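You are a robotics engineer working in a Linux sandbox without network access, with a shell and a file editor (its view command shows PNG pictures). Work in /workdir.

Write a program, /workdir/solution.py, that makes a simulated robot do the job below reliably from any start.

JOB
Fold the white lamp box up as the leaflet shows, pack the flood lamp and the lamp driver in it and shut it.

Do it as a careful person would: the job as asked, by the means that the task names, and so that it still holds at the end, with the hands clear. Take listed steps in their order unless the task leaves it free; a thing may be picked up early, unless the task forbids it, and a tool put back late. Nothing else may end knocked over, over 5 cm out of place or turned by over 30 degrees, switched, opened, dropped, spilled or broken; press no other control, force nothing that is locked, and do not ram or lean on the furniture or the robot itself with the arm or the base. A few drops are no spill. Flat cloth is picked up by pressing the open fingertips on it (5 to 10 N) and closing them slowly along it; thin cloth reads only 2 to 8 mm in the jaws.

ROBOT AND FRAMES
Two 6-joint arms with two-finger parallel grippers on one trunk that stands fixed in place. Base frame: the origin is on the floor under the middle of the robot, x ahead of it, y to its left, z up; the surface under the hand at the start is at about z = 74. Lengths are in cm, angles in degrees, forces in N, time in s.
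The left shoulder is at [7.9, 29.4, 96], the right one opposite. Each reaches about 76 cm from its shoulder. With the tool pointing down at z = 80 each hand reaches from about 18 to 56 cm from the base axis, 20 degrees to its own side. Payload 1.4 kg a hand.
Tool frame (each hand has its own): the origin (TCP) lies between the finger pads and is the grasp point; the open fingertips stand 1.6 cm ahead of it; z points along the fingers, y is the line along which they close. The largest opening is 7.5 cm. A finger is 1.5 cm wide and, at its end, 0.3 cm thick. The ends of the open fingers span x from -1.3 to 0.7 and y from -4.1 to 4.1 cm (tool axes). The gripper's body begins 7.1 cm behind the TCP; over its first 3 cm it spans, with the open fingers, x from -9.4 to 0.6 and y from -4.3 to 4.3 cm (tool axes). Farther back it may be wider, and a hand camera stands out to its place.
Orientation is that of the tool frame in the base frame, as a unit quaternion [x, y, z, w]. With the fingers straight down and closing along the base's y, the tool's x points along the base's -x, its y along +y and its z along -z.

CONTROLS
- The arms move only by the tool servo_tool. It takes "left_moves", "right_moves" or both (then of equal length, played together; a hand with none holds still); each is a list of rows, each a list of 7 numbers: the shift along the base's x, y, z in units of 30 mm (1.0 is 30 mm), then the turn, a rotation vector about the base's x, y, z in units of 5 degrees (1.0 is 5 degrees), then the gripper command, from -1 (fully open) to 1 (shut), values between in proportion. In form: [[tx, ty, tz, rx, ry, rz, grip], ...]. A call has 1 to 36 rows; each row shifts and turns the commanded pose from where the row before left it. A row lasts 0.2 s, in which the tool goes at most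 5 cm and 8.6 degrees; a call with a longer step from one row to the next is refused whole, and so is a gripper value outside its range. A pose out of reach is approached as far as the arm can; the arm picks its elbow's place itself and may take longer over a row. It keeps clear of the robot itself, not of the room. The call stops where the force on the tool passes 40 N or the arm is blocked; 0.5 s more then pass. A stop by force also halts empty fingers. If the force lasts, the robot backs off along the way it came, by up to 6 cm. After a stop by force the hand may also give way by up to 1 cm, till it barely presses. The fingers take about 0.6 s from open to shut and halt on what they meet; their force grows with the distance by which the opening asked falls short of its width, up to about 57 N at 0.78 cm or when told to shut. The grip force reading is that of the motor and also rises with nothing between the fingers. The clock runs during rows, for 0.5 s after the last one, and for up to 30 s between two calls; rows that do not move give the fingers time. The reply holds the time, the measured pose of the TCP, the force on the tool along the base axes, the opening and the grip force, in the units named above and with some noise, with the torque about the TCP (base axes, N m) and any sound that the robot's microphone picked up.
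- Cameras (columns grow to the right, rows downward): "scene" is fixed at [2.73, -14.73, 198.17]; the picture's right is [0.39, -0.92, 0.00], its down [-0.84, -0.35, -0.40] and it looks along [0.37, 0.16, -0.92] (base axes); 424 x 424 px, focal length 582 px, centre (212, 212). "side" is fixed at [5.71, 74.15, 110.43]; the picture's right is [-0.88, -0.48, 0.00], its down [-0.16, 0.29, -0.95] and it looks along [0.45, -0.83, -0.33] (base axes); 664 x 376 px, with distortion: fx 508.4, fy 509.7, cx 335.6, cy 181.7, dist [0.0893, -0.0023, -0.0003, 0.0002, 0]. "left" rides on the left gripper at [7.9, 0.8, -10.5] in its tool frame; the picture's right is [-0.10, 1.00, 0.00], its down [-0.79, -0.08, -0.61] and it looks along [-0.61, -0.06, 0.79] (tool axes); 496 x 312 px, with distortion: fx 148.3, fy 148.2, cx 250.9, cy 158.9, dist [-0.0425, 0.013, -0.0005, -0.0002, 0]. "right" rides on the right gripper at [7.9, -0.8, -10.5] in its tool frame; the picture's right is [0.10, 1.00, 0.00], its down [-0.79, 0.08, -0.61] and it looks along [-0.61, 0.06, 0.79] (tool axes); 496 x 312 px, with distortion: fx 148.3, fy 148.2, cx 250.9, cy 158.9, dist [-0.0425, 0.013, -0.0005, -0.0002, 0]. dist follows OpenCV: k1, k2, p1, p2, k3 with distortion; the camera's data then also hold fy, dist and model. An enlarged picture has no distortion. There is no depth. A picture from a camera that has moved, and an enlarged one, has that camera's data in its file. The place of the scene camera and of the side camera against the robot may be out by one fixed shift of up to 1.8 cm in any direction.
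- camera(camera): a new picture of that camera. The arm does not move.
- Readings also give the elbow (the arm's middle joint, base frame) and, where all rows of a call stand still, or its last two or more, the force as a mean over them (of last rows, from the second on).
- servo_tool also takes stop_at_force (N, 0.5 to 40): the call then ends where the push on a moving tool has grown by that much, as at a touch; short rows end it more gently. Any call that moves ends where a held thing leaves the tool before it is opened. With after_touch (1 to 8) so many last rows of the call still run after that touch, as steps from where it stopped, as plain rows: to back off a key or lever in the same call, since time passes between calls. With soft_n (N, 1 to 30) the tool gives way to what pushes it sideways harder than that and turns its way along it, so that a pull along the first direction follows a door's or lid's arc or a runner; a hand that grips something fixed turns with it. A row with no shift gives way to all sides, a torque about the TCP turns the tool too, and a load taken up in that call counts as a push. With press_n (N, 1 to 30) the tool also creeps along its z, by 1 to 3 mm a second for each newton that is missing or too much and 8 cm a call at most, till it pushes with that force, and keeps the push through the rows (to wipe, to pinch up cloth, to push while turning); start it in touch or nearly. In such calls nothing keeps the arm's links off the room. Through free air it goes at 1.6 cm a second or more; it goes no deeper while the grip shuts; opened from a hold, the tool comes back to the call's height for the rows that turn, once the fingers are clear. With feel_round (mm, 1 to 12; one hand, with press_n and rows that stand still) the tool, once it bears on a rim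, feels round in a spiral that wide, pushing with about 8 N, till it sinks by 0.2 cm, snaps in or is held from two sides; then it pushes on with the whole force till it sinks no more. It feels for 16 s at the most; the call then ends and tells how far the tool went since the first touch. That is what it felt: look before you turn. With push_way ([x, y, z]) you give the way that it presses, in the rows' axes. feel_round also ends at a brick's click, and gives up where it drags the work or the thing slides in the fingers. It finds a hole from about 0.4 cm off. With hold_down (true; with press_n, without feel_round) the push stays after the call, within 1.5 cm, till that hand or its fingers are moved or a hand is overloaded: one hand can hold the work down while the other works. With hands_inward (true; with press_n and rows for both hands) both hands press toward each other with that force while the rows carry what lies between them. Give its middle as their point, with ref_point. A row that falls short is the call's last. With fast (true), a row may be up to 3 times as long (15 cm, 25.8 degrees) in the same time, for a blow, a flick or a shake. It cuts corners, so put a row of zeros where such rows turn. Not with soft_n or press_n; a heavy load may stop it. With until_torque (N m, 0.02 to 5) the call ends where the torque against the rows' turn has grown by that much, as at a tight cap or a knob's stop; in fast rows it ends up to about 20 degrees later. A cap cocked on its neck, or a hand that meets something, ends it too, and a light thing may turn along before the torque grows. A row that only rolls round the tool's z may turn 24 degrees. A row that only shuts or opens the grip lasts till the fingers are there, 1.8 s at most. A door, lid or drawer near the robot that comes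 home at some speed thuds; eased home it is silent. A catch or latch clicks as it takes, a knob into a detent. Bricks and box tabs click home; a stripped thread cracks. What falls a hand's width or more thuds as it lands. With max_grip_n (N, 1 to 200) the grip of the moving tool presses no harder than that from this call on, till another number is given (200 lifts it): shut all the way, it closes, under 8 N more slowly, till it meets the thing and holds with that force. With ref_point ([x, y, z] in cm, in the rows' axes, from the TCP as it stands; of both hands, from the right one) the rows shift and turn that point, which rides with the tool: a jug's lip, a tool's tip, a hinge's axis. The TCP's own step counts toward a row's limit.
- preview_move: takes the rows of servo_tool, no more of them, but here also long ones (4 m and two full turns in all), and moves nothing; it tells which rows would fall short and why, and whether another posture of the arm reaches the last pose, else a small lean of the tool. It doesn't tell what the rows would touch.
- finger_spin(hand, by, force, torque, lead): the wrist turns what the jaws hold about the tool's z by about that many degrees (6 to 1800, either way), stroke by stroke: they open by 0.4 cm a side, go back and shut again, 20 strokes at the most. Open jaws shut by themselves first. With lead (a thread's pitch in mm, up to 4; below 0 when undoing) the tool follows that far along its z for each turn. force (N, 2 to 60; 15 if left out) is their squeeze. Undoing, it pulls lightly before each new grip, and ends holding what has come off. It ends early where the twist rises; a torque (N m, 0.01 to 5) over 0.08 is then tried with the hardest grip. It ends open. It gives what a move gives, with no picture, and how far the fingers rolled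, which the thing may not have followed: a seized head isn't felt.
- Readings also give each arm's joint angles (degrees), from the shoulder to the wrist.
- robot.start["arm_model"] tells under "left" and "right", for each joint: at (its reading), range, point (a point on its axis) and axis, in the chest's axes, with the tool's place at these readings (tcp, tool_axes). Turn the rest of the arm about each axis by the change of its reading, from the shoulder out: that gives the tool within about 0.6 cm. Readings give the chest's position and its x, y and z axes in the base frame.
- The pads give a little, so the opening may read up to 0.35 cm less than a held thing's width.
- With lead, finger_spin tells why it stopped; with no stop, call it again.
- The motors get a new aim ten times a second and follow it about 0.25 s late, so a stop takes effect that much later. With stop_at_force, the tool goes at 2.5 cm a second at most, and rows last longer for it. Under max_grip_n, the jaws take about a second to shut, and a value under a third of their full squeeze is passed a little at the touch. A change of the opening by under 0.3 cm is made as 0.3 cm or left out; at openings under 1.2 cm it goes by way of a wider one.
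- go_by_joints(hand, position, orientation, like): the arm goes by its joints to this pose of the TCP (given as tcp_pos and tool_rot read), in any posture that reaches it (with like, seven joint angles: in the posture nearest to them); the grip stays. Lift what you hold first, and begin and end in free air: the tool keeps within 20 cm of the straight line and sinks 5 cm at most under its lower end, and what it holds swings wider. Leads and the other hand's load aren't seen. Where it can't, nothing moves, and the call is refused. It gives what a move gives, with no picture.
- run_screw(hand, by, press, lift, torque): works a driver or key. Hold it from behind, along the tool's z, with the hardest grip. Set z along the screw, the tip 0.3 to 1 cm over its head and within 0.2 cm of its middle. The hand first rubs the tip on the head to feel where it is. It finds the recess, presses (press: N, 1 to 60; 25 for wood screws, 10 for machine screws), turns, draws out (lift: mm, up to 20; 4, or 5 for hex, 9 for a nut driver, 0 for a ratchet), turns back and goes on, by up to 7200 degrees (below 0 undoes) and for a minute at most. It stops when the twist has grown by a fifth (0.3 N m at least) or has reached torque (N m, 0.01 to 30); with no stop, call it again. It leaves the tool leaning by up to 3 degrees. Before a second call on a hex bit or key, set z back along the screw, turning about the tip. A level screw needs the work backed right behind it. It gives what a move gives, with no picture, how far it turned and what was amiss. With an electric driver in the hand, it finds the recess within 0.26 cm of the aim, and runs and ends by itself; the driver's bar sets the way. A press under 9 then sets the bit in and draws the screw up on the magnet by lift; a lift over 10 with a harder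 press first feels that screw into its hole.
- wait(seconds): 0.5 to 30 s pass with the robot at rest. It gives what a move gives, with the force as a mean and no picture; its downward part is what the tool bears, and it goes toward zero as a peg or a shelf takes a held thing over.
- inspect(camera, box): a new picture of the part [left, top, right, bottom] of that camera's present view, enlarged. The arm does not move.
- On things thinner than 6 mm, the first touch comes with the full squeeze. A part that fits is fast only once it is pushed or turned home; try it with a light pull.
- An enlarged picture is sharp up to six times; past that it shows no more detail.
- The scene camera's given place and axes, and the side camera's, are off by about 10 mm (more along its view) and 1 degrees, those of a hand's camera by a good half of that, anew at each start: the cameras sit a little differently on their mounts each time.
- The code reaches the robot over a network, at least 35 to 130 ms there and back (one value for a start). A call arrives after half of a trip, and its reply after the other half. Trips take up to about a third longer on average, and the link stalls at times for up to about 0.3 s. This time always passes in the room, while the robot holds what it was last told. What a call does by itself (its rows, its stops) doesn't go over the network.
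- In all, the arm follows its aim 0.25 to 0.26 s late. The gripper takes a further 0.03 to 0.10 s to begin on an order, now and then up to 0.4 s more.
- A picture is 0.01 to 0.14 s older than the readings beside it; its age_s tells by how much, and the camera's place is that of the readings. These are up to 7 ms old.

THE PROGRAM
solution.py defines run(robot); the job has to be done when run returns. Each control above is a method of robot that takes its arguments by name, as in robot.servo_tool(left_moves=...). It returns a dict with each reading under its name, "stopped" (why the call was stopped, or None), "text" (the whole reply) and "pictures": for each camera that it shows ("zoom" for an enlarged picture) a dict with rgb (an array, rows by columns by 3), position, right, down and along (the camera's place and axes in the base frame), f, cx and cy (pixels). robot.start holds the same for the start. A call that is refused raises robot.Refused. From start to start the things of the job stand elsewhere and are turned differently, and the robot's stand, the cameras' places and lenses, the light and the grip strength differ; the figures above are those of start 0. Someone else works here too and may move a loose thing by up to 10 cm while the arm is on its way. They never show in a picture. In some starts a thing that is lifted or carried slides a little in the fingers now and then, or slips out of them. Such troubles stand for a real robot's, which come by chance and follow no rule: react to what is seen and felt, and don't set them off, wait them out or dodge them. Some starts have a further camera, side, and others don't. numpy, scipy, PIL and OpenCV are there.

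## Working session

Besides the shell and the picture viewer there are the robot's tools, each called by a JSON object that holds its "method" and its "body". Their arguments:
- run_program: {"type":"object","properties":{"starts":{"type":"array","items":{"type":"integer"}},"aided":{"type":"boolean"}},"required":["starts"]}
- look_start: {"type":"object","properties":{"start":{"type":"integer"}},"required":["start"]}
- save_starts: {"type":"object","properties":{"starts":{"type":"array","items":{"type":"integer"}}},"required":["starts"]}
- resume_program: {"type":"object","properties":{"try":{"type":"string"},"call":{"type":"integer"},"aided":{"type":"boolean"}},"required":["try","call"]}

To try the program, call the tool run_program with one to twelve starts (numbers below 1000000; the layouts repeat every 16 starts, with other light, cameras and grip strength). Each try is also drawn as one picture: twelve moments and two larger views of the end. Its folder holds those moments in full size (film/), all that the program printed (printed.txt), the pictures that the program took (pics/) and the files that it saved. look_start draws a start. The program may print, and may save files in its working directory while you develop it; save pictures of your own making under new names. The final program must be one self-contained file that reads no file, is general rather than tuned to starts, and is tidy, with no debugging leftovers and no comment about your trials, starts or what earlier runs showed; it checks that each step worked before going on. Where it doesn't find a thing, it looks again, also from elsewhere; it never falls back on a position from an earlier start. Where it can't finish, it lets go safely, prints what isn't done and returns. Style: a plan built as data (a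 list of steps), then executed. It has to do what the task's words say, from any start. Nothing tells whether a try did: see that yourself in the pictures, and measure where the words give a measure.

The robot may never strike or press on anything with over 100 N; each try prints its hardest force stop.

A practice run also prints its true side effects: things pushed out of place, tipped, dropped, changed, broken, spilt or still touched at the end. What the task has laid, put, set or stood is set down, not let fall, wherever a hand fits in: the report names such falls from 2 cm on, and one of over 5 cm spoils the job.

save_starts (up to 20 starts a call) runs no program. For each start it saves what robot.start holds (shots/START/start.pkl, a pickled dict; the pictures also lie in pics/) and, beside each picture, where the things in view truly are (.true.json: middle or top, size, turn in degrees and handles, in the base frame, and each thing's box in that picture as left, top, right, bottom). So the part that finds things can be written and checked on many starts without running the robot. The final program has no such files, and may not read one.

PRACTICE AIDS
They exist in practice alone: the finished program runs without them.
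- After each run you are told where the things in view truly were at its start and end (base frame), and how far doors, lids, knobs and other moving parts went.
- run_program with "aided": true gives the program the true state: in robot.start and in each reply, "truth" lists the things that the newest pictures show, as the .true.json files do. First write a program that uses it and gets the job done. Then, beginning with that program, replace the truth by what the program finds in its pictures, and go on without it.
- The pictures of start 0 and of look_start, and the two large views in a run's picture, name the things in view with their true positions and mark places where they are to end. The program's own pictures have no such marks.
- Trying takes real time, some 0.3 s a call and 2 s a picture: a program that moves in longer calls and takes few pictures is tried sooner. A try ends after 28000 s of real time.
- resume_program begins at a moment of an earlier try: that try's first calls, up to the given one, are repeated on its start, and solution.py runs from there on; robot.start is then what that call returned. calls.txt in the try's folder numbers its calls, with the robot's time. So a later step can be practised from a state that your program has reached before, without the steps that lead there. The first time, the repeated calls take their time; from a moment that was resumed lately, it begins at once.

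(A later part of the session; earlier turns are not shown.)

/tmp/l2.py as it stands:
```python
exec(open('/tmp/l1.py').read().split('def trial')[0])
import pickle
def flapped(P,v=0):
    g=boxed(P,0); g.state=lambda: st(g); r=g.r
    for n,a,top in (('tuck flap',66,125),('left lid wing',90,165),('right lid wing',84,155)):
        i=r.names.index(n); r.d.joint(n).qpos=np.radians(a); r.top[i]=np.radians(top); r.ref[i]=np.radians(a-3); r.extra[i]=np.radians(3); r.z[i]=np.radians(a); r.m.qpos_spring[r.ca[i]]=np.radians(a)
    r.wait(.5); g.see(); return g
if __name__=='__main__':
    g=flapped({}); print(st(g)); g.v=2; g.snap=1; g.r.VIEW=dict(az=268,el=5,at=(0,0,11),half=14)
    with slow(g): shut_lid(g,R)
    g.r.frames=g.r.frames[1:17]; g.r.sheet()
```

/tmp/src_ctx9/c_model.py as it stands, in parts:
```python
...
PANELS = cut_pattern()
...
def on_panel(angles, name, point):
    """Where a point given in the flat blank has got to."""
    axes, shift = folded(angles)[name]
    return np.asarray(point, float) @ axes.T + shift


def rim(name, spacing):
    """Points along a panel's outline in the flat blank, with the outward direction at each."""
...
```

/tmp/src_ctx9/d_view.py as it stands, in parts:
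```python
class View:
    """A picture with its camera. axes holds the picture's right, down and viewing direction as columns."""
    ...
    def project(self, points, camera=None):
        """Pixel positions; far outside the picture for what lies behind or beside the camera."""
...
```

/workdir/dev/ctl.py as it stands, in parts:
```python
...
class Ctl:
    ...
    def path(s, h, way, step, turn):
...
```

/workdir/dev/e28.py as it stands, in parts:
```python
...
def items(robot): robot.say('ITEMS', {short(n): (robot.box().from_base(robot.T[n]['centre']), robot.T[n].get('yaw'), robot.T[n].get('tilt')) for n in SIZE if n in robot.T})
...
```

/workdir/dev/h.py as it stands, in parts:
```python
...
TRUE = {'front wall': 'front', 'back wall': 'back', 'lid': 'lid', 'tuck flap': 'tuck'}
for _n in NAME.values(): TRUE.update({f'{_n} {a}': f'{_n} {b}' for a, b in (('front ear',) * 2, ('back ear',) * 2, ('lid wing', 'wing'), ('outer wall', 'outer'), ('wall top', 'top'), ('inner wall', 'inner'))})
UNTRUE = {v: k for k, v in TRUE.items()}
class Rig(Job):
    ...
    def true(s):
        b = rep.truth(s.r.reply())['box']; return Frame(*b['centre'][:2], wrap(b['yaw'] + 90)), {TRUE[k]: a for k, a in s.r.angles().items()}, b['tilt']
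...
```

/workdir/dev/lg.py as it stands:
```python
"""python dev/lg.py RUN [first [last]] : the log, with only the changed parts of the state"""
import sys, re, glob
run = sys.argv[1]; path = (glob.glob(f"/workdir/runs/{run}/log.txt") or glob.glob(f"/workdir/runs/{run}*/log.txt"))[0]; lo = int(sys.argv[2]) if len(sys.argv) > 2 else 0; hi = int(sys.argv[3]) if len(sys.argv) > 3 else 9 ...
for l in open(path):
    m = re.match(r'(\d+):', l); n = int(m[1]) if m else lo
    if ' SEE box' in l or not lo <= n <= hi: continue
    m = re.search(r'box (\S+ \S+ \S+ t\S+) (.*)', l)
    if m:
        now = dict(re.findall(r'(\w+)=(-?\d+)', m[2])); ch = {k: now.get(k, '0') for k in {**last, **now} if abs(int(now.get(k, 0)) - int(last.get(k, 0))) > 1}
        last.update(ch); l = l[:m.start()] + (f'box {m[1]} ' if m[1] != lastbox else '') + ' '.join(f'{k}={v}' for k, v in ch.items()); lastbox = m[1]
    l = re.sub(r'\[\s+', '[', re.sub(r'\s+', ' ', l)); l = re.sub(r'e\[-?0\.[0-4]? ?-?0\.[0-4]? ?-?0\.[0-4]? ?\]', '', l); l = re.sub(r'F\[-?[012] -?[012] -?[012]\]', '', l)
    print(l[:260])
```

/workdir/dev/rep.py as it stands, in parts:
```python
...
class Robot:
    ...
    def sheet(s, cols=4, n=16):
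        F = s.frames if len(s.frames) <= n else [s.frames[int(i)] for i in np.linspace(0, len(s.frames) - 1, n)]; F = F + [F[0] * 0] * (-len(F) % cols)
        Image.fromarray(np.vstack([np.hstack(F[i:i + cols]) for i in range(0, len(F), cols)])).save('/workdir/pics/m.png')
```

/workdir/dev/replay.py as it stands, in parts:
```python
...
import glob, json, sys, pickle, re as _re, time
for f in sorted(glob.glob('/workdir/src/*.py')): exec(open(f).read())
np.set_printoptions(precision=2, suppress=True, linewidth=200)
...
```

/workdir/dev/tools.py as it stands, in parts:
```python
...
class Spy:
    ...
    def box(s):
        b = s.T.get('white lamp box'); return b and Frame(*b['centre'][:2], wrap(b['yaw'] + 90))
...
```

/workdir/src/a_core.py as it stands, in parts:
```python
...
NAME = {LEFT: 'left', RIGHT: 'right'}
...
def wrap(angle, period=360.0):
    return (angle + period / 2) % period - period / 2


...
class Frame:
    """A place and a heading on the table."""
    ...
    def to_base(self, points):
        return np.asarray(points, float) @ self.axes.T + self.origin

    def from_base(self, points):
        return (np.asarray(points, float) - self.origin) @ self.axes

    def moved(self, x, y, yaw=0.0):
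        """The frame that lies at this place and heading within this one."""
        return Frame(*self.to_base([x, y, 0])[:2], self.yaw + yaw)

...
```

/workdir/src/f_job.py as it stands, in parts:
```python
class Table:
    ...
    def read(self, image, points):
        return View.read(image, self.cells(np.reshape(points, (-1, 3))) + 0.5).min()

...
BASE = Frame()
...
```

```bash
cd /workdir && ls -t /tmp/*.py | head -8; cat /tmp/s1.py; echo ------; cat /tmp/t3.py; echo -----; sed -n 1,400p dev/rep.py | cut -c1-260 | head -150
```

```text
/tmp/i2.py
/tmp/p.py
/tmp/i1.py
/tmp/v1.py
/tmp/p1.py
/tmp/l4.py
/tmp/l3.py
/tmp/l2.py
exec(open('/workdir/dev/h.py').read())
def hold(g,side,x,y,o,F=15,other=None):
    k='L' if side>0 else 'R'; kw={}
    g.go(**{k:[(x,y,2)+o]}); g.go(**{k:[(x,y,.15)+o,(x,y,.15)+o+(0,(0,0,-F/2)),(x,y,.15)+o+(0,(0,0,-F))]},step=.8)
def flick(g,side,edge,n,o,radius,angles,push=5,keep=4,step=6,snap=0):
    n=vec(*n,0); e=vec(*edge,0)+n*.3; k='L' if side>0 else 'R'
    def P(p,F=(0,0,0)): return tuple(p)+o+(0,F)
    g.go(**{k:[P(e+n*.7+[0,0,2])]})
    g.go(**{k:[P(e+n*.7),P(e+n*.7,(0,0,-5))]},step=.8)
    z=g.box.from_base(g.a[side].pose().tip)[2]; e[2]=z
    m=vec(np.sign(n[0]),0,0) if abs(n[0])>.7 else vec(0,1,0)
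    W=[P(e,-n*push-[0,0,N]) for N in (5,3.5,2,.5,-1)]
    W+=[P(e+m*radius*(cos(a)-1)+[0,0,radius*sin(a)],-keep*(n*cos(a)+[0,0,sin(a)])) for a in angles]
    g.go(**{k:W},step=step,tag='flick',snap=snap)
    p=g.box.from_base(g.a[side].aim.tip)*[1,side,1]
    g.go(**{k:[P(p+n*3+[0,0,2])]},tag='off',snap=snap)
def back(g,lean=7,angles=(15,30,45),keep=2,cy=9.5,**k):
    o=(-90,-3,35); g.go(R=[(-1,1,10)+o], L=[(21,cy+.3,8,65)]); hold(g,-1,-1,1,o)
    flick(g,1,(20.9-(cy-7.75)*.354,cy),(.943,.333),(65,-lean*.943,-lean*.333),15.3,angles,keep=keep,**k)
def front(g,lean=7,y=3,out=35,angles=(55,),**k):
    o=(-90,0,40); g.go(R=[(0,2,8)+o], L=[(-12.3,y+6,12,-90,lean,out)]); hold(g,-1,0,2,o)
    flick(g,1,(-11.27,y),(-1,0),(-90,lean,out),6.2,angles,**k)
def side(g,lean=7,x=-2.5,angles=(45,),yaw=0,r=7,**k):
    o=(-90,0,35); g.go(R=[(-1,0,8)+o], L=[(x,22,8,yaw,0,-lean)]); hold(g,-1,-1,0,o)
    flick(g,1,(x,21.15),(0,1),(yaw,0,-lean),r,angles,**k)
def trial(a):
    fn,kw,P=a; g=Rig(x=28 if fn=='back' else 35,verbose=0,**P); globals()[fn](g,**kw); g.see()
    return '/'.join(f'{g.ang[k]:.0f}' for k in dict(back=('back wall','lid'),front=('front wall',),side=('left outer wall','left wall top','left inner wall'))[fn])
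VAR=[dict(),dict(imp=3),dict(m=1.0),dict(m=1.0,imp=3),dict(fric=1.4,err=1,seed=1),dict(fric=.7,err=1,seed=2),dict(err=1,seed=3,imp=5)]
if __name__=='__main__':
    from multiprocessing import Pool
    with Pool(2) as p:
        for fn,kw in [('back',{}),('back',dict(keep=1.2)),('back',dict(angles=(22,45),step=7)),('front',{}),('front',dict(angles=(35,70))),('front',dict(angles=(80,),step=9)),('side',{}),('side',dict(angles=(70,),step=9)),('side',dict(angles=(50,),r=12,step=12))]:
            print(fn,kw,*p.map(trial,[(fn,kw,P) for P in VAR]))
------
import pickle,json,glob,time
for p in ('a_core','b_arms','c_model','d_view','e_eyes'): exec(open(f'/workdir/src/{p}.py').read())
np.set_printoptions(precision=2,suppress=True)
M=[]
for s in range(16):
    st=pickle.load(open(f'shots/{s}/start.pkl','rb')); o=f'{s:2d}'
    for side in NAME:
        p=st['pictures'][NAME[side]]; c=HandCamera(Arm(side,st),p)
        z={**p,'rgb':cv2.resize(p['rgb'][110:180,170:330],None,fx=3,fy=3,interpolation=cv2.INTER_CUBIC),'f':p['f']*3,'fy':p['fy']*3,'cx':(p['cx']-170)*3,'cy':(p['cy']-110)*3}
        c.find_fingertips([View(z)])
        if c.fingertips is None: o+=' | none'; continue
        r=least_squares(lambda e:np.r_[c.fingertip_misfit(e),e/.4],np.zeros(6)); o+=f' | {r.x} {r.cost:.1f}'; M.append(r.x*[1,side,1,1,1,1])
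    print(o)
print(np.mean(M,0),np.median(M,0),np.std(M,0)); print(c.place,c.axes)
-----
"""Offline replica (development only)."""
import mujoco, numpy as np, cv2, sys
from PIL import Image
from scipy.spatial import ConvexHull
exec(open('/workdir/dev/base.py').read() + open('/workdir/dev/kin.py').read())
T = 0.2
def f(v, k=0.01): return ' '.join(f'{x * k:.6f}' for x in np.ravel(v))
def arc(c, r, a0, a1, n=5): return [(c[0] + r * np.cos(a), c[1] + r * np.sin(a)) for a in np.radians(np.linspace(a0, a1, n))]
def rect(u0, u1, v0, v1): return [(u0, v0), (u1, v0), (u1, v1), (u0, v1)]
PAN = {'box': (None, None, None, [rect(-7.92, 7.92, -5.1, 5.1)] + [rect(*sorted((k * a, k * b)), c, d) for k in (1, -1) for a, b, c, d in ((7.92, 8.55, -5.1, -1.05), (7.92, 8.55, 1.05, 5.1), (8.26, 8.55, -1.05, 1.05))], 0),
       'front wall': ('box', (0, -5.1), (-1, 0), [rect(-8.33, 8.33, -11.3, -5.1)], 16.7),
       'back wall': ('box', (0, 5.1), (1, 0), [rect(-8.33, 8.33, 5.1, 11.3)], 16.7),
       'lid': ('back wall', (0, 11.3), (1, 0), [rect(-7.75, 7.75, 11.3, 21.23)], 15.5),
       'tuck flap': ('lid', (0, 21.23), (1, 0), [[(-7.33, 21.23), (7.33, 21.23)] + arc((5.03, 24.55), 2.3, 0, 90) + arc((-5.03, 24.55), 2.3, 90, 180)], 14.7)}
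for nm, s in (('left', -1), ('right', 1)):
    M = lambda P, t=1: [(s * u, t * v) for u, v in P]
    ear = [(8.36, 5.3), (12.6, 5.3), (13.05, 5.7), (13.05, 9.6), (10.45, 11.0), (8.36, 11.15)]
    PAN[nm + ' front ear'] = ('front wall', (s * 8.338, 0), (0, -s), [M(ear, -1)], 5.85)
    PAN[nm + ' back ear'] = ('back wall', (s * 8.338, 0), (0, -s), [M(ear)], 5.85)
    PAN[nm + ' outer wall'] = ('box', (s * 8.58, 0), (0, -s), [M(rect(8.58, 14.77, -5.2, 5.2))], 10.4)
    PAN[nm + ' wall top'] = (nm + ' outer wall', (s * 14.77, 0), (0, -s), [M(rect(14.77, 15.26, -4.9, 4.9))], 9.8)
    PAN[nm + ' inner wall'] = (nm + ' wall top', (s * 15.26, 0), (0, -s), [M([(15.26, -4.9), (21.3, -4.65), (21.3, 4.65), (15.26, 4.9)]), M(rect(21.2, 21.5, -.9, .9))], 9.8)
    PAN[nm + ' lid wing'] = ('lid', (s * 7.75, 0), (0, -s), [M([(7.75, 11.5), (9.2, 11.8), (10.5, 12.6), (12.1, 14.1), (12.98, 15.8), (12.98, 19.05), (7.75, 20.9)])], 9.4)
FING = [(1.6, -0.5, 0.27), (-1, -3.1, 0.7), (-2.6, -5.2, 1.3), (-4.3, -9.0, 2.0), (-5.6, -9.8, 2.4)]
def xml(P):
    meshes = []; 
    def mesh(V):
        meshes.append(f'<mesh name="m{len(meshes)}" vertex="{f(V)}"/>'); return f'm{len(meshes) - 1}'
    def panel(n):
        par, pv, ax, polys, L = PAN[n]
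        if par is None: o = f'<body name="box" pos="{f([P["x"], P["y"], 74 + T / 2])}" euler="0 0 {P["yaw"]}"><freejoint name="box"/>'
        else: o = f'<body name="{n}"><joint name="{n}" pos="{f([*pv, 0])}" axis="{ax[0]} {ax[1]} 0" range="{P["lo"]} {P["hi"]}" stiffness="1"  solreffriction="0.004 1" solimpfriction="0.9999 0.9999 0.001" damping="{P["damp"] * L / 10}" armature="{P["arm"]}"/>'
        for j, Q in enumerate(polys): o += f'<geom name="{n}{"." * j}" class="card" mesh="{mesh([(u, v, z) for u, v in Q for z in (-T / 2, T / 2)])}"/>'
        for h, k in (('left', -1), ('right', 1)):
            if n == 'box': o += f'<site name="{h}slot" pos="{f((k * 8.09, 0, .3))}"/>'
            if n == h + ' inner wall': o += f'<site name="{h}tab" pos="{f((k * 21.15, 0, 0))}"/>'
        return o + ''.join(panel(k) for k in PAN if PAN[k][0] == n) + '</body>'
    def arm(h):
        s = SIDE[h]; fr = [0.4, 1.3, 0.9, 0.22, 0.18, 0.2]; am = [.032, .032, .032, .0018, .0018, .0018]; kd = [5, 5, 5, 1.5, 1.5, 1.5]; kp = [80, 80, 80, 10, 10, 10]
        J = lambda i, ax, ref=0: f'<joint name="{h}{i}" axis="{ax}" ref="{ref}" frictionloss="{fr[i] * P["fric"]}" armature="{am[i]}" damping="{kd[i]}" stiffness="{kp[i]}" solreffriction="0.004 1" solimpfriction="0.99 0.999 0.001"/>'
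        B = lambda n, p: f'<body name="{h}{n}" pos="{f(p)}" gravcomp="1">'
        o = B('a', (6, 30 * s, 96)) + J(0, f'0 0 {-s}') + '<geom class="arm" type="cylinder" size=".035 .03" mass=".2"/>'
        o += B('b', (2, 0, 0)) + J(1, '0 1 0') + '<geom class="arm" type="capsule" fromto="0 0 0 0 0 .264" size=".035" mass="1.3"/>'
        o += B('c', (0, 0, 26.4)) + J(2, '0 1 0') + f'<geom class="arm" type="capsule" fromto="0 0 0 {f(ry(-13.76) @ A(0, 0, 25.22))}" size=".033" mass=".9"/>'
        o += B('d', ry(-13.76) @ A(0, 0, 25.22)) + J(3, '0 1 0') + '<geom class="arm" type="capsule" fromto="0 0 0 -.04 0 .07" size=".03" mass=".45"/>'
        o += B('e', (0, 0, 7.4)) + J(4, f'{-s} 0 0', 90) + '<geom class="arm" type="cylinder" pos="0 0 .005" size=".03 .035" mass=".35"/>'
        o += B('f', (0, 0, 0)) + J(5, f'0 0 {-s}') + '<geom class="arm" type="cylinder" pos="0 0 .06" size=".029 .025" mass=".4"/>'
        o += B('tool', (4.36, 0, 16.64)) + f'<geom name="{h} body" class="arm" type="box" pos="{f((-4.4, 0, -8.1))}" size="{f((5, 4.3, 1))}" mass=".2"/>'
        o += f'<geom name="{h} stalk" class="arm" type="capsule" fromto="{f((-2, 0, -12.4, 8, .8 * s, -12))}" size=".005" mass=".01"/><geom name="{h} cam" class="arm" type="box" pos="{f((8.9, .8 * s, -11.8))}" euler="0 -37.7 0" size=".012 .012 .012" mass=".03"
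        for k in (1, -1):
            o += B(f'fin{k}', (0, 0, 0)) + f'<joint name="{h}g{k}" type="slide" axis="0 {k} 0" range="0 .0375" armature=".5" damping="150" solreflimit="0.004 1"/>'
            for i, (a, b) in enumerate(zip(FING, FING[1:])):
                o += f'<geom name="{h} finger{k}.{i}" class="fin" mass=".015" mesh="{mesh([(x, k * y, z) for z, x0, t in (a, b) for x in (x0, .6) for y in (0, t)])}"/>'
            o += f'<geom name="{h} slide{k}" class="fin" type="box" mass=".01" pos="{f((-4.4, k * 1.2, -6.3))}" size="{f((5, 1.2, .7))}"/></body>'
        return o + '</body>' * 7
    W = panel('box'); arms = ''
    for h, bit in (('left', 2), ('right', 4)): arms += arm(h).replace('class="arm"', f'class="arm" contype="{bit}" conaffinity="{7 - bit}"').replace('class="fin"', f'class="fin" contype="{bit}" conaffinity="{7 - bit}"')
    items = ''.join(f'<body name="{n}" pos="{f((*P[n][:2], 74 + z[2] / 2))}" euler="0 0 {P[n][2]}"><freejoint name="{n}"/><geom name="{n}" type="box" size="{f(A(*z) / 2)}" mass="{m}" rgba="{c}" friction=".6"/></body>' for n, z, m, c in (('flood lamp', (5.6, 5,
    return f'''<mujoco><option timestep="0.002" integrator="implicitfast" cone="elliptic" impratio="{P["imp"]}"><flag multiccd="enable"/></option>
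<default><geom solref="0.004 1" solimp="0.95 0.99 0.001"/><default class="card"><geom type="mesh" solimp="{P["ci"]} {1 - (1 - P["ci"]) / 5} 0.001" density="{P["dens"]}" friction="{P["mu"]}" rgba=".95 .95 .9 1"/></default>
<default class="arm"><geom rgba=".4 .4 .45 1" friction=".5"/></default><default class="fin"><geom type="mesh" rgba=".6 .35 .3 1" friction="{P["muf"]}"/></default></default>
<asset>{"".join(meshes)}</asset><worldbody><geom name="table" type="plane" pos="0 0 .74" size="1 1 .1" friction="{P["mut"]}" rgba=".1 .4 .3 1"/>
<geom name="platform" type="box" pos="0 0 .86" size=".15 .42 .03" contype="0" conaffinity="6" rgba=".3 .3 .3 1" group="3"/>{W}{items}{arms}</worldbody>
<equality>{"".join(f'<connect name="{h}lock" site1="{h}tab" site2="{h}slot" active="false" solref="0.02 1"/>' for h in SIDE)}{"".join(f'<joint joint1="{h}g1" joint2="{h}g-1" solref="0.004 1"/>' for h in SIDE)}</equality>
<actuator>{"".join(f'<position name="{h}{k}" joint="{h}g{k}" kp="14000" forcerange="-57 57"/>' for h in SIDE for k in (1, -1))}</actuator></mujoco>'''
DEF = dict(x=33, y=0, yaw=-90, my=.35, kb=1.35, ci=.99, rev=25, ey=16, keep=.55, lock=.15, damp=0.002, arm=2e-5, dens=250, mu=0.8, mut=1.0, muf=1.0, imp=10, fric=1.0, lo=-90, hi=178, err=0.0, seed=0, angles={})
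DEF['flood lamp'] = (30, 32, 10); DEF['lamp driver'] = (30, -32, 20)
class Refused(Exception): pass
class Robot:
    Refused = Refused
    def __init__(s, **kw):
        s.P = P = {**DEF, **kw}; s.m = m = mujoco.MjModel.from_xml_string(xml(P)); s.d = d = mujoco.MjData(m); s.rng = np.random.default_rng(P['seed'])
        s.qa = {h: [m.joint(f'{h}{i}').qposadr[0] for i in range(6)] for h in SIDE}; s.dof = {h: [m.joint(f'{h}{i}').dofadr[0] for i in range(6)] for h in SIDE}; s.names = [n for n in PAN if n != 'box']
        s.ca = np.array([m.joint(n).qposadr[0] for n in s.names]); s.ey = np.radians(P['ey']); s.top = np.full(len(s.ca), s.ey); s.extra = np.zeros(len(s.ca)); s.cj = [m.joint(n).id for n in s.names]; s.my = np.array([P['my'] * PAN[n][4] / 100 * (P['kb'] if 't
        s.off = {h: s.rng.normal(size=6) * P['err'] * A(.2, .2, .3, .5, .5, .8) for h in SIDE}
        s.cmd = {}; s.aim = {}; s.q = {}; s.g = {h: -1. for h in SIDE}; s.hits = {}; s.frames = []; s.fmax = 0; s.rec = 0; s.locked = set()
        for h in SIDE:
            s.cmd[h] = (A(32, 20 * SIDE[h], 95), DOWN.copy()); s.aim[h] = ik(h, *s.cmd[h])[0]; s.q[h] = [s.aim[h].copy() for _ in range(3)]
            d.qpos[s.qa[h]] = m.qpos_spring[s.qa[h]] = np.radians(s.aim[h] + s.off[h])
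            for k in (1, -1): d.joint(f'{h}g{k}').qpos = d.actuator(f'{h}{k}').ctrl = .0375
        for n, a in P['angles'].items():
            d.joint(n).qpos = np.radians(a); ref = a * .9 - np.sign(a); m.qpos_spring[m.joint(n).qposadr[0]] = np.radians(ref); s.top[s.names.index(n)] = np.radians(max(ref, 0) / P['keep'] + P['ey'])
        s.ref = m.qpos_spring[s.ca].copy(); s.z = d.qpos[s.ca] - .015 * np.sign(d.qpos[s.ca]); m.qpos_spring[s.ca] = d.qpos[s.ca]
        mujoco.mj_forward(m, d); s.start = s.reply()
    def tick(s, n):
        m, d, P = s.m, s.d, s.P
        for _ in range(n):
            for h in SIDE:
                Q = s.q[h]; Q[0] += (s.aim[h] - Q[0]) * .2; Q[1] += (Q[0] - Q[1]) * .2
                m.qpos_spring[s.qa[h]] = np.radians(Q[1] + s.off[h]); dof = s.dof[h]; KP = A(80, 80, 80, 10, 10, 10)
                load = -d.qfrc_gravcomp[dof] - KP * (m.qpos_spring[s.qa[h]] - d.qpos[s.qa[h]]) * .8
                m.dof_frictionloss[dof] = (KP * np.radians([.3, .14, .23, .85, .75, .72]) + .18 * abs(load)) * (1 + (P['fric'] - 1) / 2)
                for k in (1, -1): d.actuator(f'{h}{k}').ctrl = (1 - s.g[h]) / 2 * .0375 - .004 * (s.g[h] > .99)
            for _ in range(2):
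                mujoco.mj_step(m, d, 4)
                q = d.qpos[s.ca]; e = s.ey; s.top = np.maximum(s.top, q); cap = P['keep'] * (s.top - e); s.extra = np.maximum(s.extra, s.extra + ((P['keep'] + .07) * (q - e) - cap - s.extra) * .008 / 5); cap = cap + s.extra
                s.ref = np.minimum(np.clip(s.ref, q - .1, q + np.radians(P['rev'])), cap); s.z = np.clip(s.z, q - .015, q + .015); k, kf = s.my / (s.top - cap), s.my / 8 / .015; m.jnt_stiffness[s.cj] = k + kf; m.qpos_spring[s.ca] = (k * s.ref + kf * s.z) / (k 
            for h, k in (('left', -1), ('right', 1)):
                b, w = d.body('box'), d.body(h + ' inner wall'); tab = (w.xpos + w.xmat.reshape(3, 3) @ A(k * .2115, 0, 0) - b.xpos) @ b.xmat.reshape(3, 3) * 100
                if h not in s.locked and abs(tab[0] - k * 8.09) < .2 and tab[2] < .35: s.locked.add(h); s.heard = 'heard: click'
            for i in range(d.ncon):
                a, b = (m.geom(g).name.rstrip('.') for g in d.contact.geom[i])
                if a.split(' ')[0] in SIDE and a not in PAN or b.split(' ')[0] in SIDE and b not in PAN or not a or not b: s.hits[tuple(sorted((a or 'arm', b or 'arm')))] = 1
            if s.rec and int(d.time / s.rec) != int((d.time - .016) / s.rec): s.snap()
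    def servo_tool(s, left_moves=None, right_moves=None, stop_at_force=None, fast=False, max_grip_n=None, **kw):
        for h, r in (('left', left_moves), ('right', right_moves)):
            if r is not None and max_grip_n:
                for k in (1, -1): s.m.actuator(f'{h}{k}').forcerange = (-min(max_grip_n, 57), 57)
        M = {h: np.array(r, float) for h, r in (('left', left_moves), ('right', right_moves)) if r is not None}; stopped = None; text = ''
        for r in M.values():
            if len(r) > 36 or np.linalg.norm(r[:, :3], axis=1).max() * 3 > 5 * (3 if fast else 1) + 1e-6 or np.linalg.norm(r[:, 3:6], axis=1).max() * 5 > 8.6 * (3 if fast else 1): raise Refused(str(r))
        for i in range(len(next(iter(M.values())))):
            a = {}
            for h, r in M.items():
                p, R = s.cmd[h]; s.cmd[h] = (p + r[i, :3] * 3, Rot.from_rotvec(r[i, 3:6] * 5, degrees=True).as_matrix() @ R); s.g[h] = r[i, 6]
                q, mg = ik(h, *s.cmd[h]); w = s.cmd[h][0] - s.cmd[h][1] @ A(4.36, 0, 16.64)
                c = s.cmd[h][0] + s.cmd[h][1] @ A(8.8, 0, -12.7)
                if mg < 4 or w[0] < 22.5 and w[2] < 100 or c[0] < 18.5 and c[2] < 89: text = f'LIMIT {h} {q.round()} wrist {w.round()} cam {c.round()}'
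                a[h] = (s.aim[h].copy(), np.clip(q, LIMITS[:, 0], LIMITS[:, 1]))
            for k in range(1, 7):
                for h in M: s.aim[h] = a[h][0] + (a[h][1] - a[h][0]) * k / 6
                s.tick(2)
        s.tick(36); return s.reply(stopped, text)
    def wait(s, seconds): s.tick(int(seconds / .016)); return s.reply()
    def camera(s, camera): s.tick(6); return s.reply()
    def inspect(s, camera, box): return s.camera(camera)
    def angles(s): return dict(zip(s.names, np.degrees(s.d.qpos[s.ca])))
    def reply(s, stopped=None, text=''):
        text += getattr(s, 'heard', ''); s.heard = ''; d = s.d; r = dict(stopped=stopped, text=text, clock=round(d.time, 1), pictures={})
        for h in SIDE:
            q = np.degrees(d.qpos[s.qa[h]]) - s.off[h]; p, R, _ = fk(h, q); F = np.zeros(3); w = np.zeros(6)
            for i in range(d.ncon):
                for sg, g in zip((-1, 1), d.contact.geom[i]):
                    if s.m.body(s.m.geom_bodyid[g]).name.startswith(h) and s.m.geom(g).name.rstrip('.') not in PAN:
                        mujoco.mj_contactForce(s.m, d, i, w); F += sg * d.contact.frame[i].reshape(3, 3).T @ w[:3]
            r.update({h + '_tcp_pos': p, h + '_tool_rot': Rot.from_matrix(R).as_quat(), h + '_wrist_force': F.round(1), h + '_finger_gap': round(d.joint(h + 'g1').qpos[0] * 200, 2), h + '_finger_force': 0, h + '_joint angles': np.insert(q, 2, 0)})
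        r['truth'] = [dict(name='white lamp box ' + n, now=a) for n, a in s.angles().items()]
        for n, k in (('box', 'white lamp box'), ('flood lamp',) * 2, ('lamp driver',) * 2):
            R = d.body(n).xmat.reshape(3, 3); r['truth'].append(dict(name=k, centre=[round(x, 1) for x in d.body(n).xpos * 100], yaw=round(np.degrees(np.arctan2(R[1, 0], R[0, 0])), 1), tilt=round(np.degrees(np.arccos(min(1, R[2, 2]))))))
        return r
    VIEW = dict(az=150, el=25, at=(0, 0, 5), half=20)
    def snap(s, label='', **kw):
        V = {**s.VIEW, **kw}; m, d = s.m, s.d; w, h = 400, 300
        R = rz(V['az']) @ ry(-V['el']); c = d.body('box').xpos * 100 + A(*V['at']); k = w / 2 / V['half']
        Z = np.full((h, w), -1e9); I = np.zeros((h, w, 3)); G = np.full((h, w), -1); I[:] = (.1, .35, .27)
            t = m.geom_type[g]; z = m.geom_size[g]
            if t == 0 or m.geom_group[g] == 3 or m.body(m.geom_bodyid[g]).name[-2:] in ('ta', 'tb', 'tc'): continue
            if t == 7: i = m.geom_dataid[g]; X = m.mesh_vert[m.mesh_vertadr[i]:m.mesh_vertadr[i] + m.mesh_vertnum[i]]
            elif t == 6: X = np.array([(a, b, e) for a in (-1, 1) for b in (-1, 1) for e in (-1, 1)]) * z
```

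```bash
cd /workdir && cat /tmp/l4.py /tmp/l3.py | cut -c1-300; for s in 1 4; do python dev/lg.py 045_start$s | sed -n '/DO 30/,$p' | cut -c1-200; done
```

```text
exec(open('/tmp/l1.py').read().split('def trial')[0])
g=boxed(VAR[4],0); g.state=lambda: st(g); g.r.VIEW=dict(az=180,el=80,at=(3,3,11),half=14)
hold_lid(g,R); g.v=2; g.snap=1; print('err',g.box.from_base(g.true()[0].origin), g.r.off['left'])
with slow(g): fold_wing(g,L)
g.r.frames=g.r.frames[1:17]; g.r.sheet()
exec(open('/tmp/l2.py').read().split("if __name__")[0])
def trial(P):
    g=flapped(P); out=[]; see=g.see
    def s2(): see(); out.append(st(g))
    g.see=s2; shut_lid(g,R); g.r.wait(3); out.append(st(g)); return ' | '.join(o.split(' ',3)[3].split(' lw')[0] for o in out[:-1]), out[-1], [t for t in g.limits if 'LIM' in t][:1]
for r in many(trial,VAR2): print(*r)
261:478s DO 30 shut the lid 
262:482s l[-4.8 19.2 15. ]e[0.5 0.2 -0. ] rw=80
265:486s l[2.8 1.8 19.8] r[7.3 -4.8 13.5] 
266:489s l[0.6 2. 14.7]e[1.2 0. 0.9] tuck=114 back=91 lid=8
267:491s r[4.4 -5.1 13.5]e[0.2 -0.6 -0.2]F[3 0 0] 
268:495s l[-4.3 2. 7.5] r[-1.5 -5. 9. ] box 40.5 0.3 0 t0 tuck=105 lid=68 rw=89
269:497s l[-8.2 2.4 8.6] 
270:498s l[-5.7 18.3 14.2] lid=70
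271:500s r[-2.3 -5.3 5.9]e[0.2 -0.8 -0.6]F[0 -1 8] tuck=88 lid=91
273:508s r[-2.3 -18.4 13.8]F[-3 0 0] 
275:508s ALL DONE 
305:580s DO 30 shut the lid 
306:583s l[-4.9 19. 15.3] rw=82
309:588s l[3.4 1.4 20.1]e[0.7 -0.5 0.3] r[7.5 -4.2 13.7] 
310:591s l[0.8 1.9 14.7]e[1.3 -0. 0.9]F[0 0 3] tuck=108 lid=10
311:592s r[4.3 -4.5 13.6]F[3 0 0] 
312:597s l[-4.3 2. 7.4] r[-1.1 -4.3 9.4]e[0.8 0.3 0.4]F[2 0 3] box 42.7 1.1 0 t0 lid=62 rw=88
313:598s l[-8.3 2.1 8.8] tuck=106 lid=64
314:600s l[-5.8 18.2 13.8] 
315:602s r[-2.1 -4.8 5.7]e[0.3 -0.3 -0.7]F[-1 1 4] box 42.6 1.1 0 t0 tuck=88 lid=91 lw=89
317:610s r[-1.3 -18. 14.3]e[0.7 0.1 0.3] 
319:610s ALL DONE 
```

```bash
cd /workdir && sed -n 1,14p /tmp/l1.py | cut -c1-330; echo; sed -n 1,12p /tmp/l2.py | cut -c1-330
```

```text
exec(open('/workdir/dev/h.py').read())
import mujoco
L,R=1,-1
def boxed(P,v=0,items=True,**k):
    A={'front':90,'back':90,'lid':0,'tuck':4}
    for n in NAME.values(): A.update({f'{n} {p}':a for p,a in (('front ear',90),('back ear',90),('outer',89.7),('top',92),('inner',87.5))})
    I={'flood lamp':(40.7,2.3,0),'lamp driver':(40.7,-3.6,0)} if items else {'flood lamp':(38.7,35,0),'lamp driver':(40,-33,0)}
    g=Rig(v,yaw=0,x=40.5,y=0,angles=A,**{**P,**I,'rev':35,**k}); r=g.r
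    if items:
        for n in I: r.d.joint(n).qpos[2]+=.002
    for i,n in enumerate(r.names):
        if any(w in n for w in ('wall','ear')): r.top[i]=np.radians(172); r.ref[i]=np.radians(88)
    for h in NAME.values(): r.d.eq_active[r.m.equality(h+'lock').id]=1
    r.locked={'left','right'}; g.v=0; g.go({1:[(32,24,16)],-1:[(32,24,16)]},BASE); g.v=v; g.see(); return g

exec(open('/tmp/l1.py').read().split('def trial')[0])
import pickle
def flapped(P,v=0):
    g=boxed(P,0); g.state=lambda: st(g); r=g.r
    for n,a,top in (('tuck flap',66,125),('left lid wing',90,165),('right lid wing',84,155)):
        i=r.names.index(n); r.d.joint(n).qpos=np.radians(a); r.top[i]=np.radians(top); r.ref[i]=np.radians(a-3); r.extra[i]=np.radians(3); r.z[i]=np.radians(a); r.m.qpos_spring[r.ca[i]]=np.radians(a)
    r.wait(.5); g.see(); return g
if __name__=='__main__':
    g=flapped({}); print(st(g)); g.v=2; g.snap=1; g.r.VIEW=dict(az=268,el=5,at=(0,0,11),half=14)
    with slow(g): shut_lid(g,R)
    g.r.frames=g.r.frames[1:17]; g.r.sheet()
```

```bash
cd /workdir && cat > dev/sv.py <<'EOF'
"""data of the tracker: python dev/sv.py RUN first count"""
import glob, json, sys, pickle, time, os
for f in sorted(glob.glob('/workdir/src/*.py')): exec(compile(open(f).read(), f, 'exec'))
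np.set_printoptions(precision=1, suppress=True, linewidth=220)
TRUE = {'front wall': 'front', 'back wall': 'back', 'lid': 'lid', 'tuck flap': 'tuck'}
for _n in NAME.values(): TRUE.update({f'{_n} {a}': f'{_n} {b}' for a, b in (('front ear',) * 2, ('back ear',) * 2, ('lid wing', 'wing'), ('outer wall', 'outer'), ('wall top', 'top'), ('inner wall', 'inner'))})
def short(n): return ''.join(w[0] for w in n.split()) if ' ' in n else n
def load(path):
    d = pickle.load(open(path, 'rb')); v = d['view']
    view = View(dict(rgb=d['rgb'], position=v['place'], right=v['axes'][:, 0], down=v['axes'][:, 1], along=v['axes'][:, 2], f=v['focal'][0], fy=v['focal'][1], cx=v['centre'][0], cy=v['centre'][1], dist=v['lens']))
    view.clear, view.side, view.joints, view.d = np.float32(d['clear']), v['side'], v['joints'], d
    return view
def sees(run):
    files = sorted(glob.glob(f'/workdir/runs/{run}/v_*.pkl')); out, gauge = [], None
    for a, b in zip(files[::2], files[1::2]):
        views = [load(a), load(b)]; d = views[1].d; T = d['truth']; b_ = T['white lamp box']; true = Frame(*b_['centre'][:2], wrap(b_['yaw'] + 90))
        if gauge is None: box = Frame(*d['box']); gauge = Frame(*box.to_base(true.from_base(BASE.origin))[:2], box.yaw - true.yaw)
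        angles = {**d['angles'], **{v: T['white lamp box ' + k]['now'] for k, v in TRUE.items() if 'white lamp box ' + k in T}}
        out.append(dict(n=int(os.path.basename(a)[2:5]), step=d['step'], views=views, box=gauge.moved(true.x, true.y, true.yaw), angles=angles, before=Frame(*d['box']), tilt=b_['tilt']))
    return out
def draw(view, box, angles, colour=(0, 0, 255), image=None, camera=None):
    im = (255 * (view.rgb[..., ::-1] / np.percentile(view.rgb, 99.5)).clip(0, 1) ** .8).astype(np.uint8).copy() if image is None else image
    for name in PANELS:
        p = view.project(box.to_base(on_panel(angles, name, np.vstack([np.c_[PANELS[name][3], np.full(len(PANELS[name][3]), .1)]]))), camera) if 0 else None
        q = view.project(box.to_base(on_panel(angles, name, rim(name, .5)[0])), camera) if len(rim(name, .5)[0]) else []
        for x, y in q:
            if 0 <= x < 496 and 0 <= y < 312: im[int(y), int(x)] = colour
    return im
def sheet(ims, cols=4, scale=1):
    ims = ims + [np.zeros_like(ims[0])] * (-len(ims) % cols)
    cv2.imwrite('/workdir/pics/m.png', cv2.resize(np.vstack([np.hstack(ims[k:k + cols]) for k in range(0, len(ims), cols)]), None, fx=scale, fy=scale, interpolation=cv2.INTER_AREA))
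if __name__ == '__main__':
    S = sees(sys.argv[1]); print([(k, s['step']) for k, s in enumerate(S)]); ims = []
    for k in map(int, sys.argv[2:]):
        for v in S[k]['views']:
            im = draw(v, S[k]['box'], S[k]['angles']); cv2.putText(im, f"{k}:step{S[k]['step']} {NAME[v.side]}", (3, 14), 0, .5, (0, 255, 255)); ims.append(im)
    sheet(ims)
EOF
python dev/sv.py 045_start1 1 2 4 5 6 8 9 10
```

```text
[(0, 4), (1, 4), (2, 5), (3, 6), (4, 6), (5, 7), (6, 8), (7, 9), (8, 9), (9, 10), (10, 11), (11, 11), (12, 12), (13, 13), (14, 13), (15, 14), (16, 15), (17, 16), (18, 17), (19, 18), (20, 21), (21, 21), (22, 22), (23, 23), (24, 24), (25, 25), (26, 26), (27, 27), (28, 27), (29, 28), (30, 29), (31, 29), (32, 30), (33, 30)]
```

View /workdir/pics/m.png

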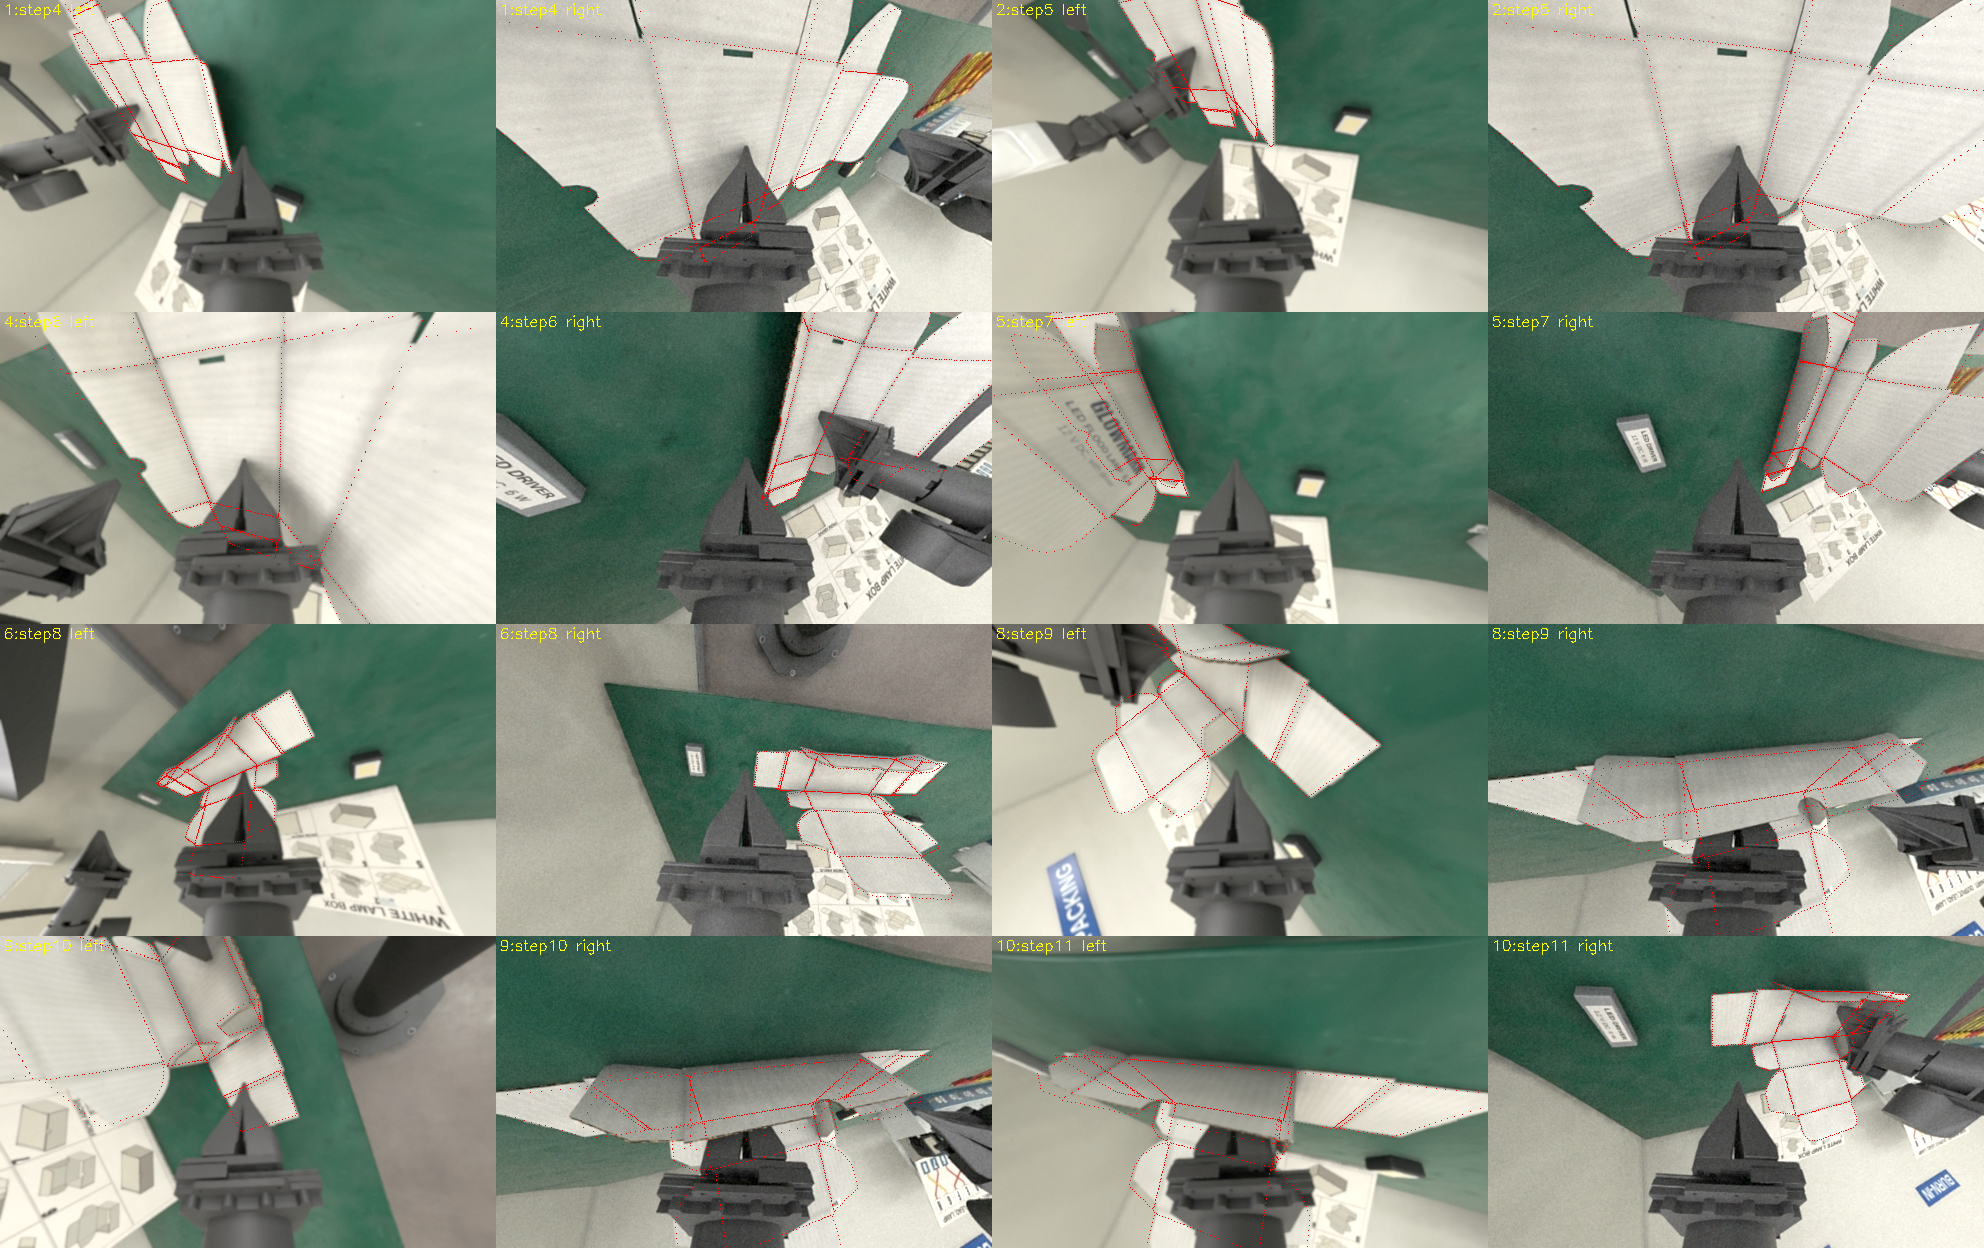

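```bash
cd /workdir && python dev/sv.py 045_start1 15 16 17 18 19 28 29 33
```

```text
[(0, 4), (1, 4), (2, 5), (3, 6), (4, 6), (5, 7), (6, 8), (7, 9), (8, 9), (9, 10), (10, 11), (11, 11), (12, 12), (13, 13), (14, 13), (15, 14), (16, 15), (17, 16), (18, 17), (19, 18), (20, 21), (21, 21), (22, 22), (23, 23), (24, 24), (25, 25), (26, 26), (27, 27), (28, 27), (29, 28), (30, 29), (31, 29), (32, 30), (33, 30)]
```

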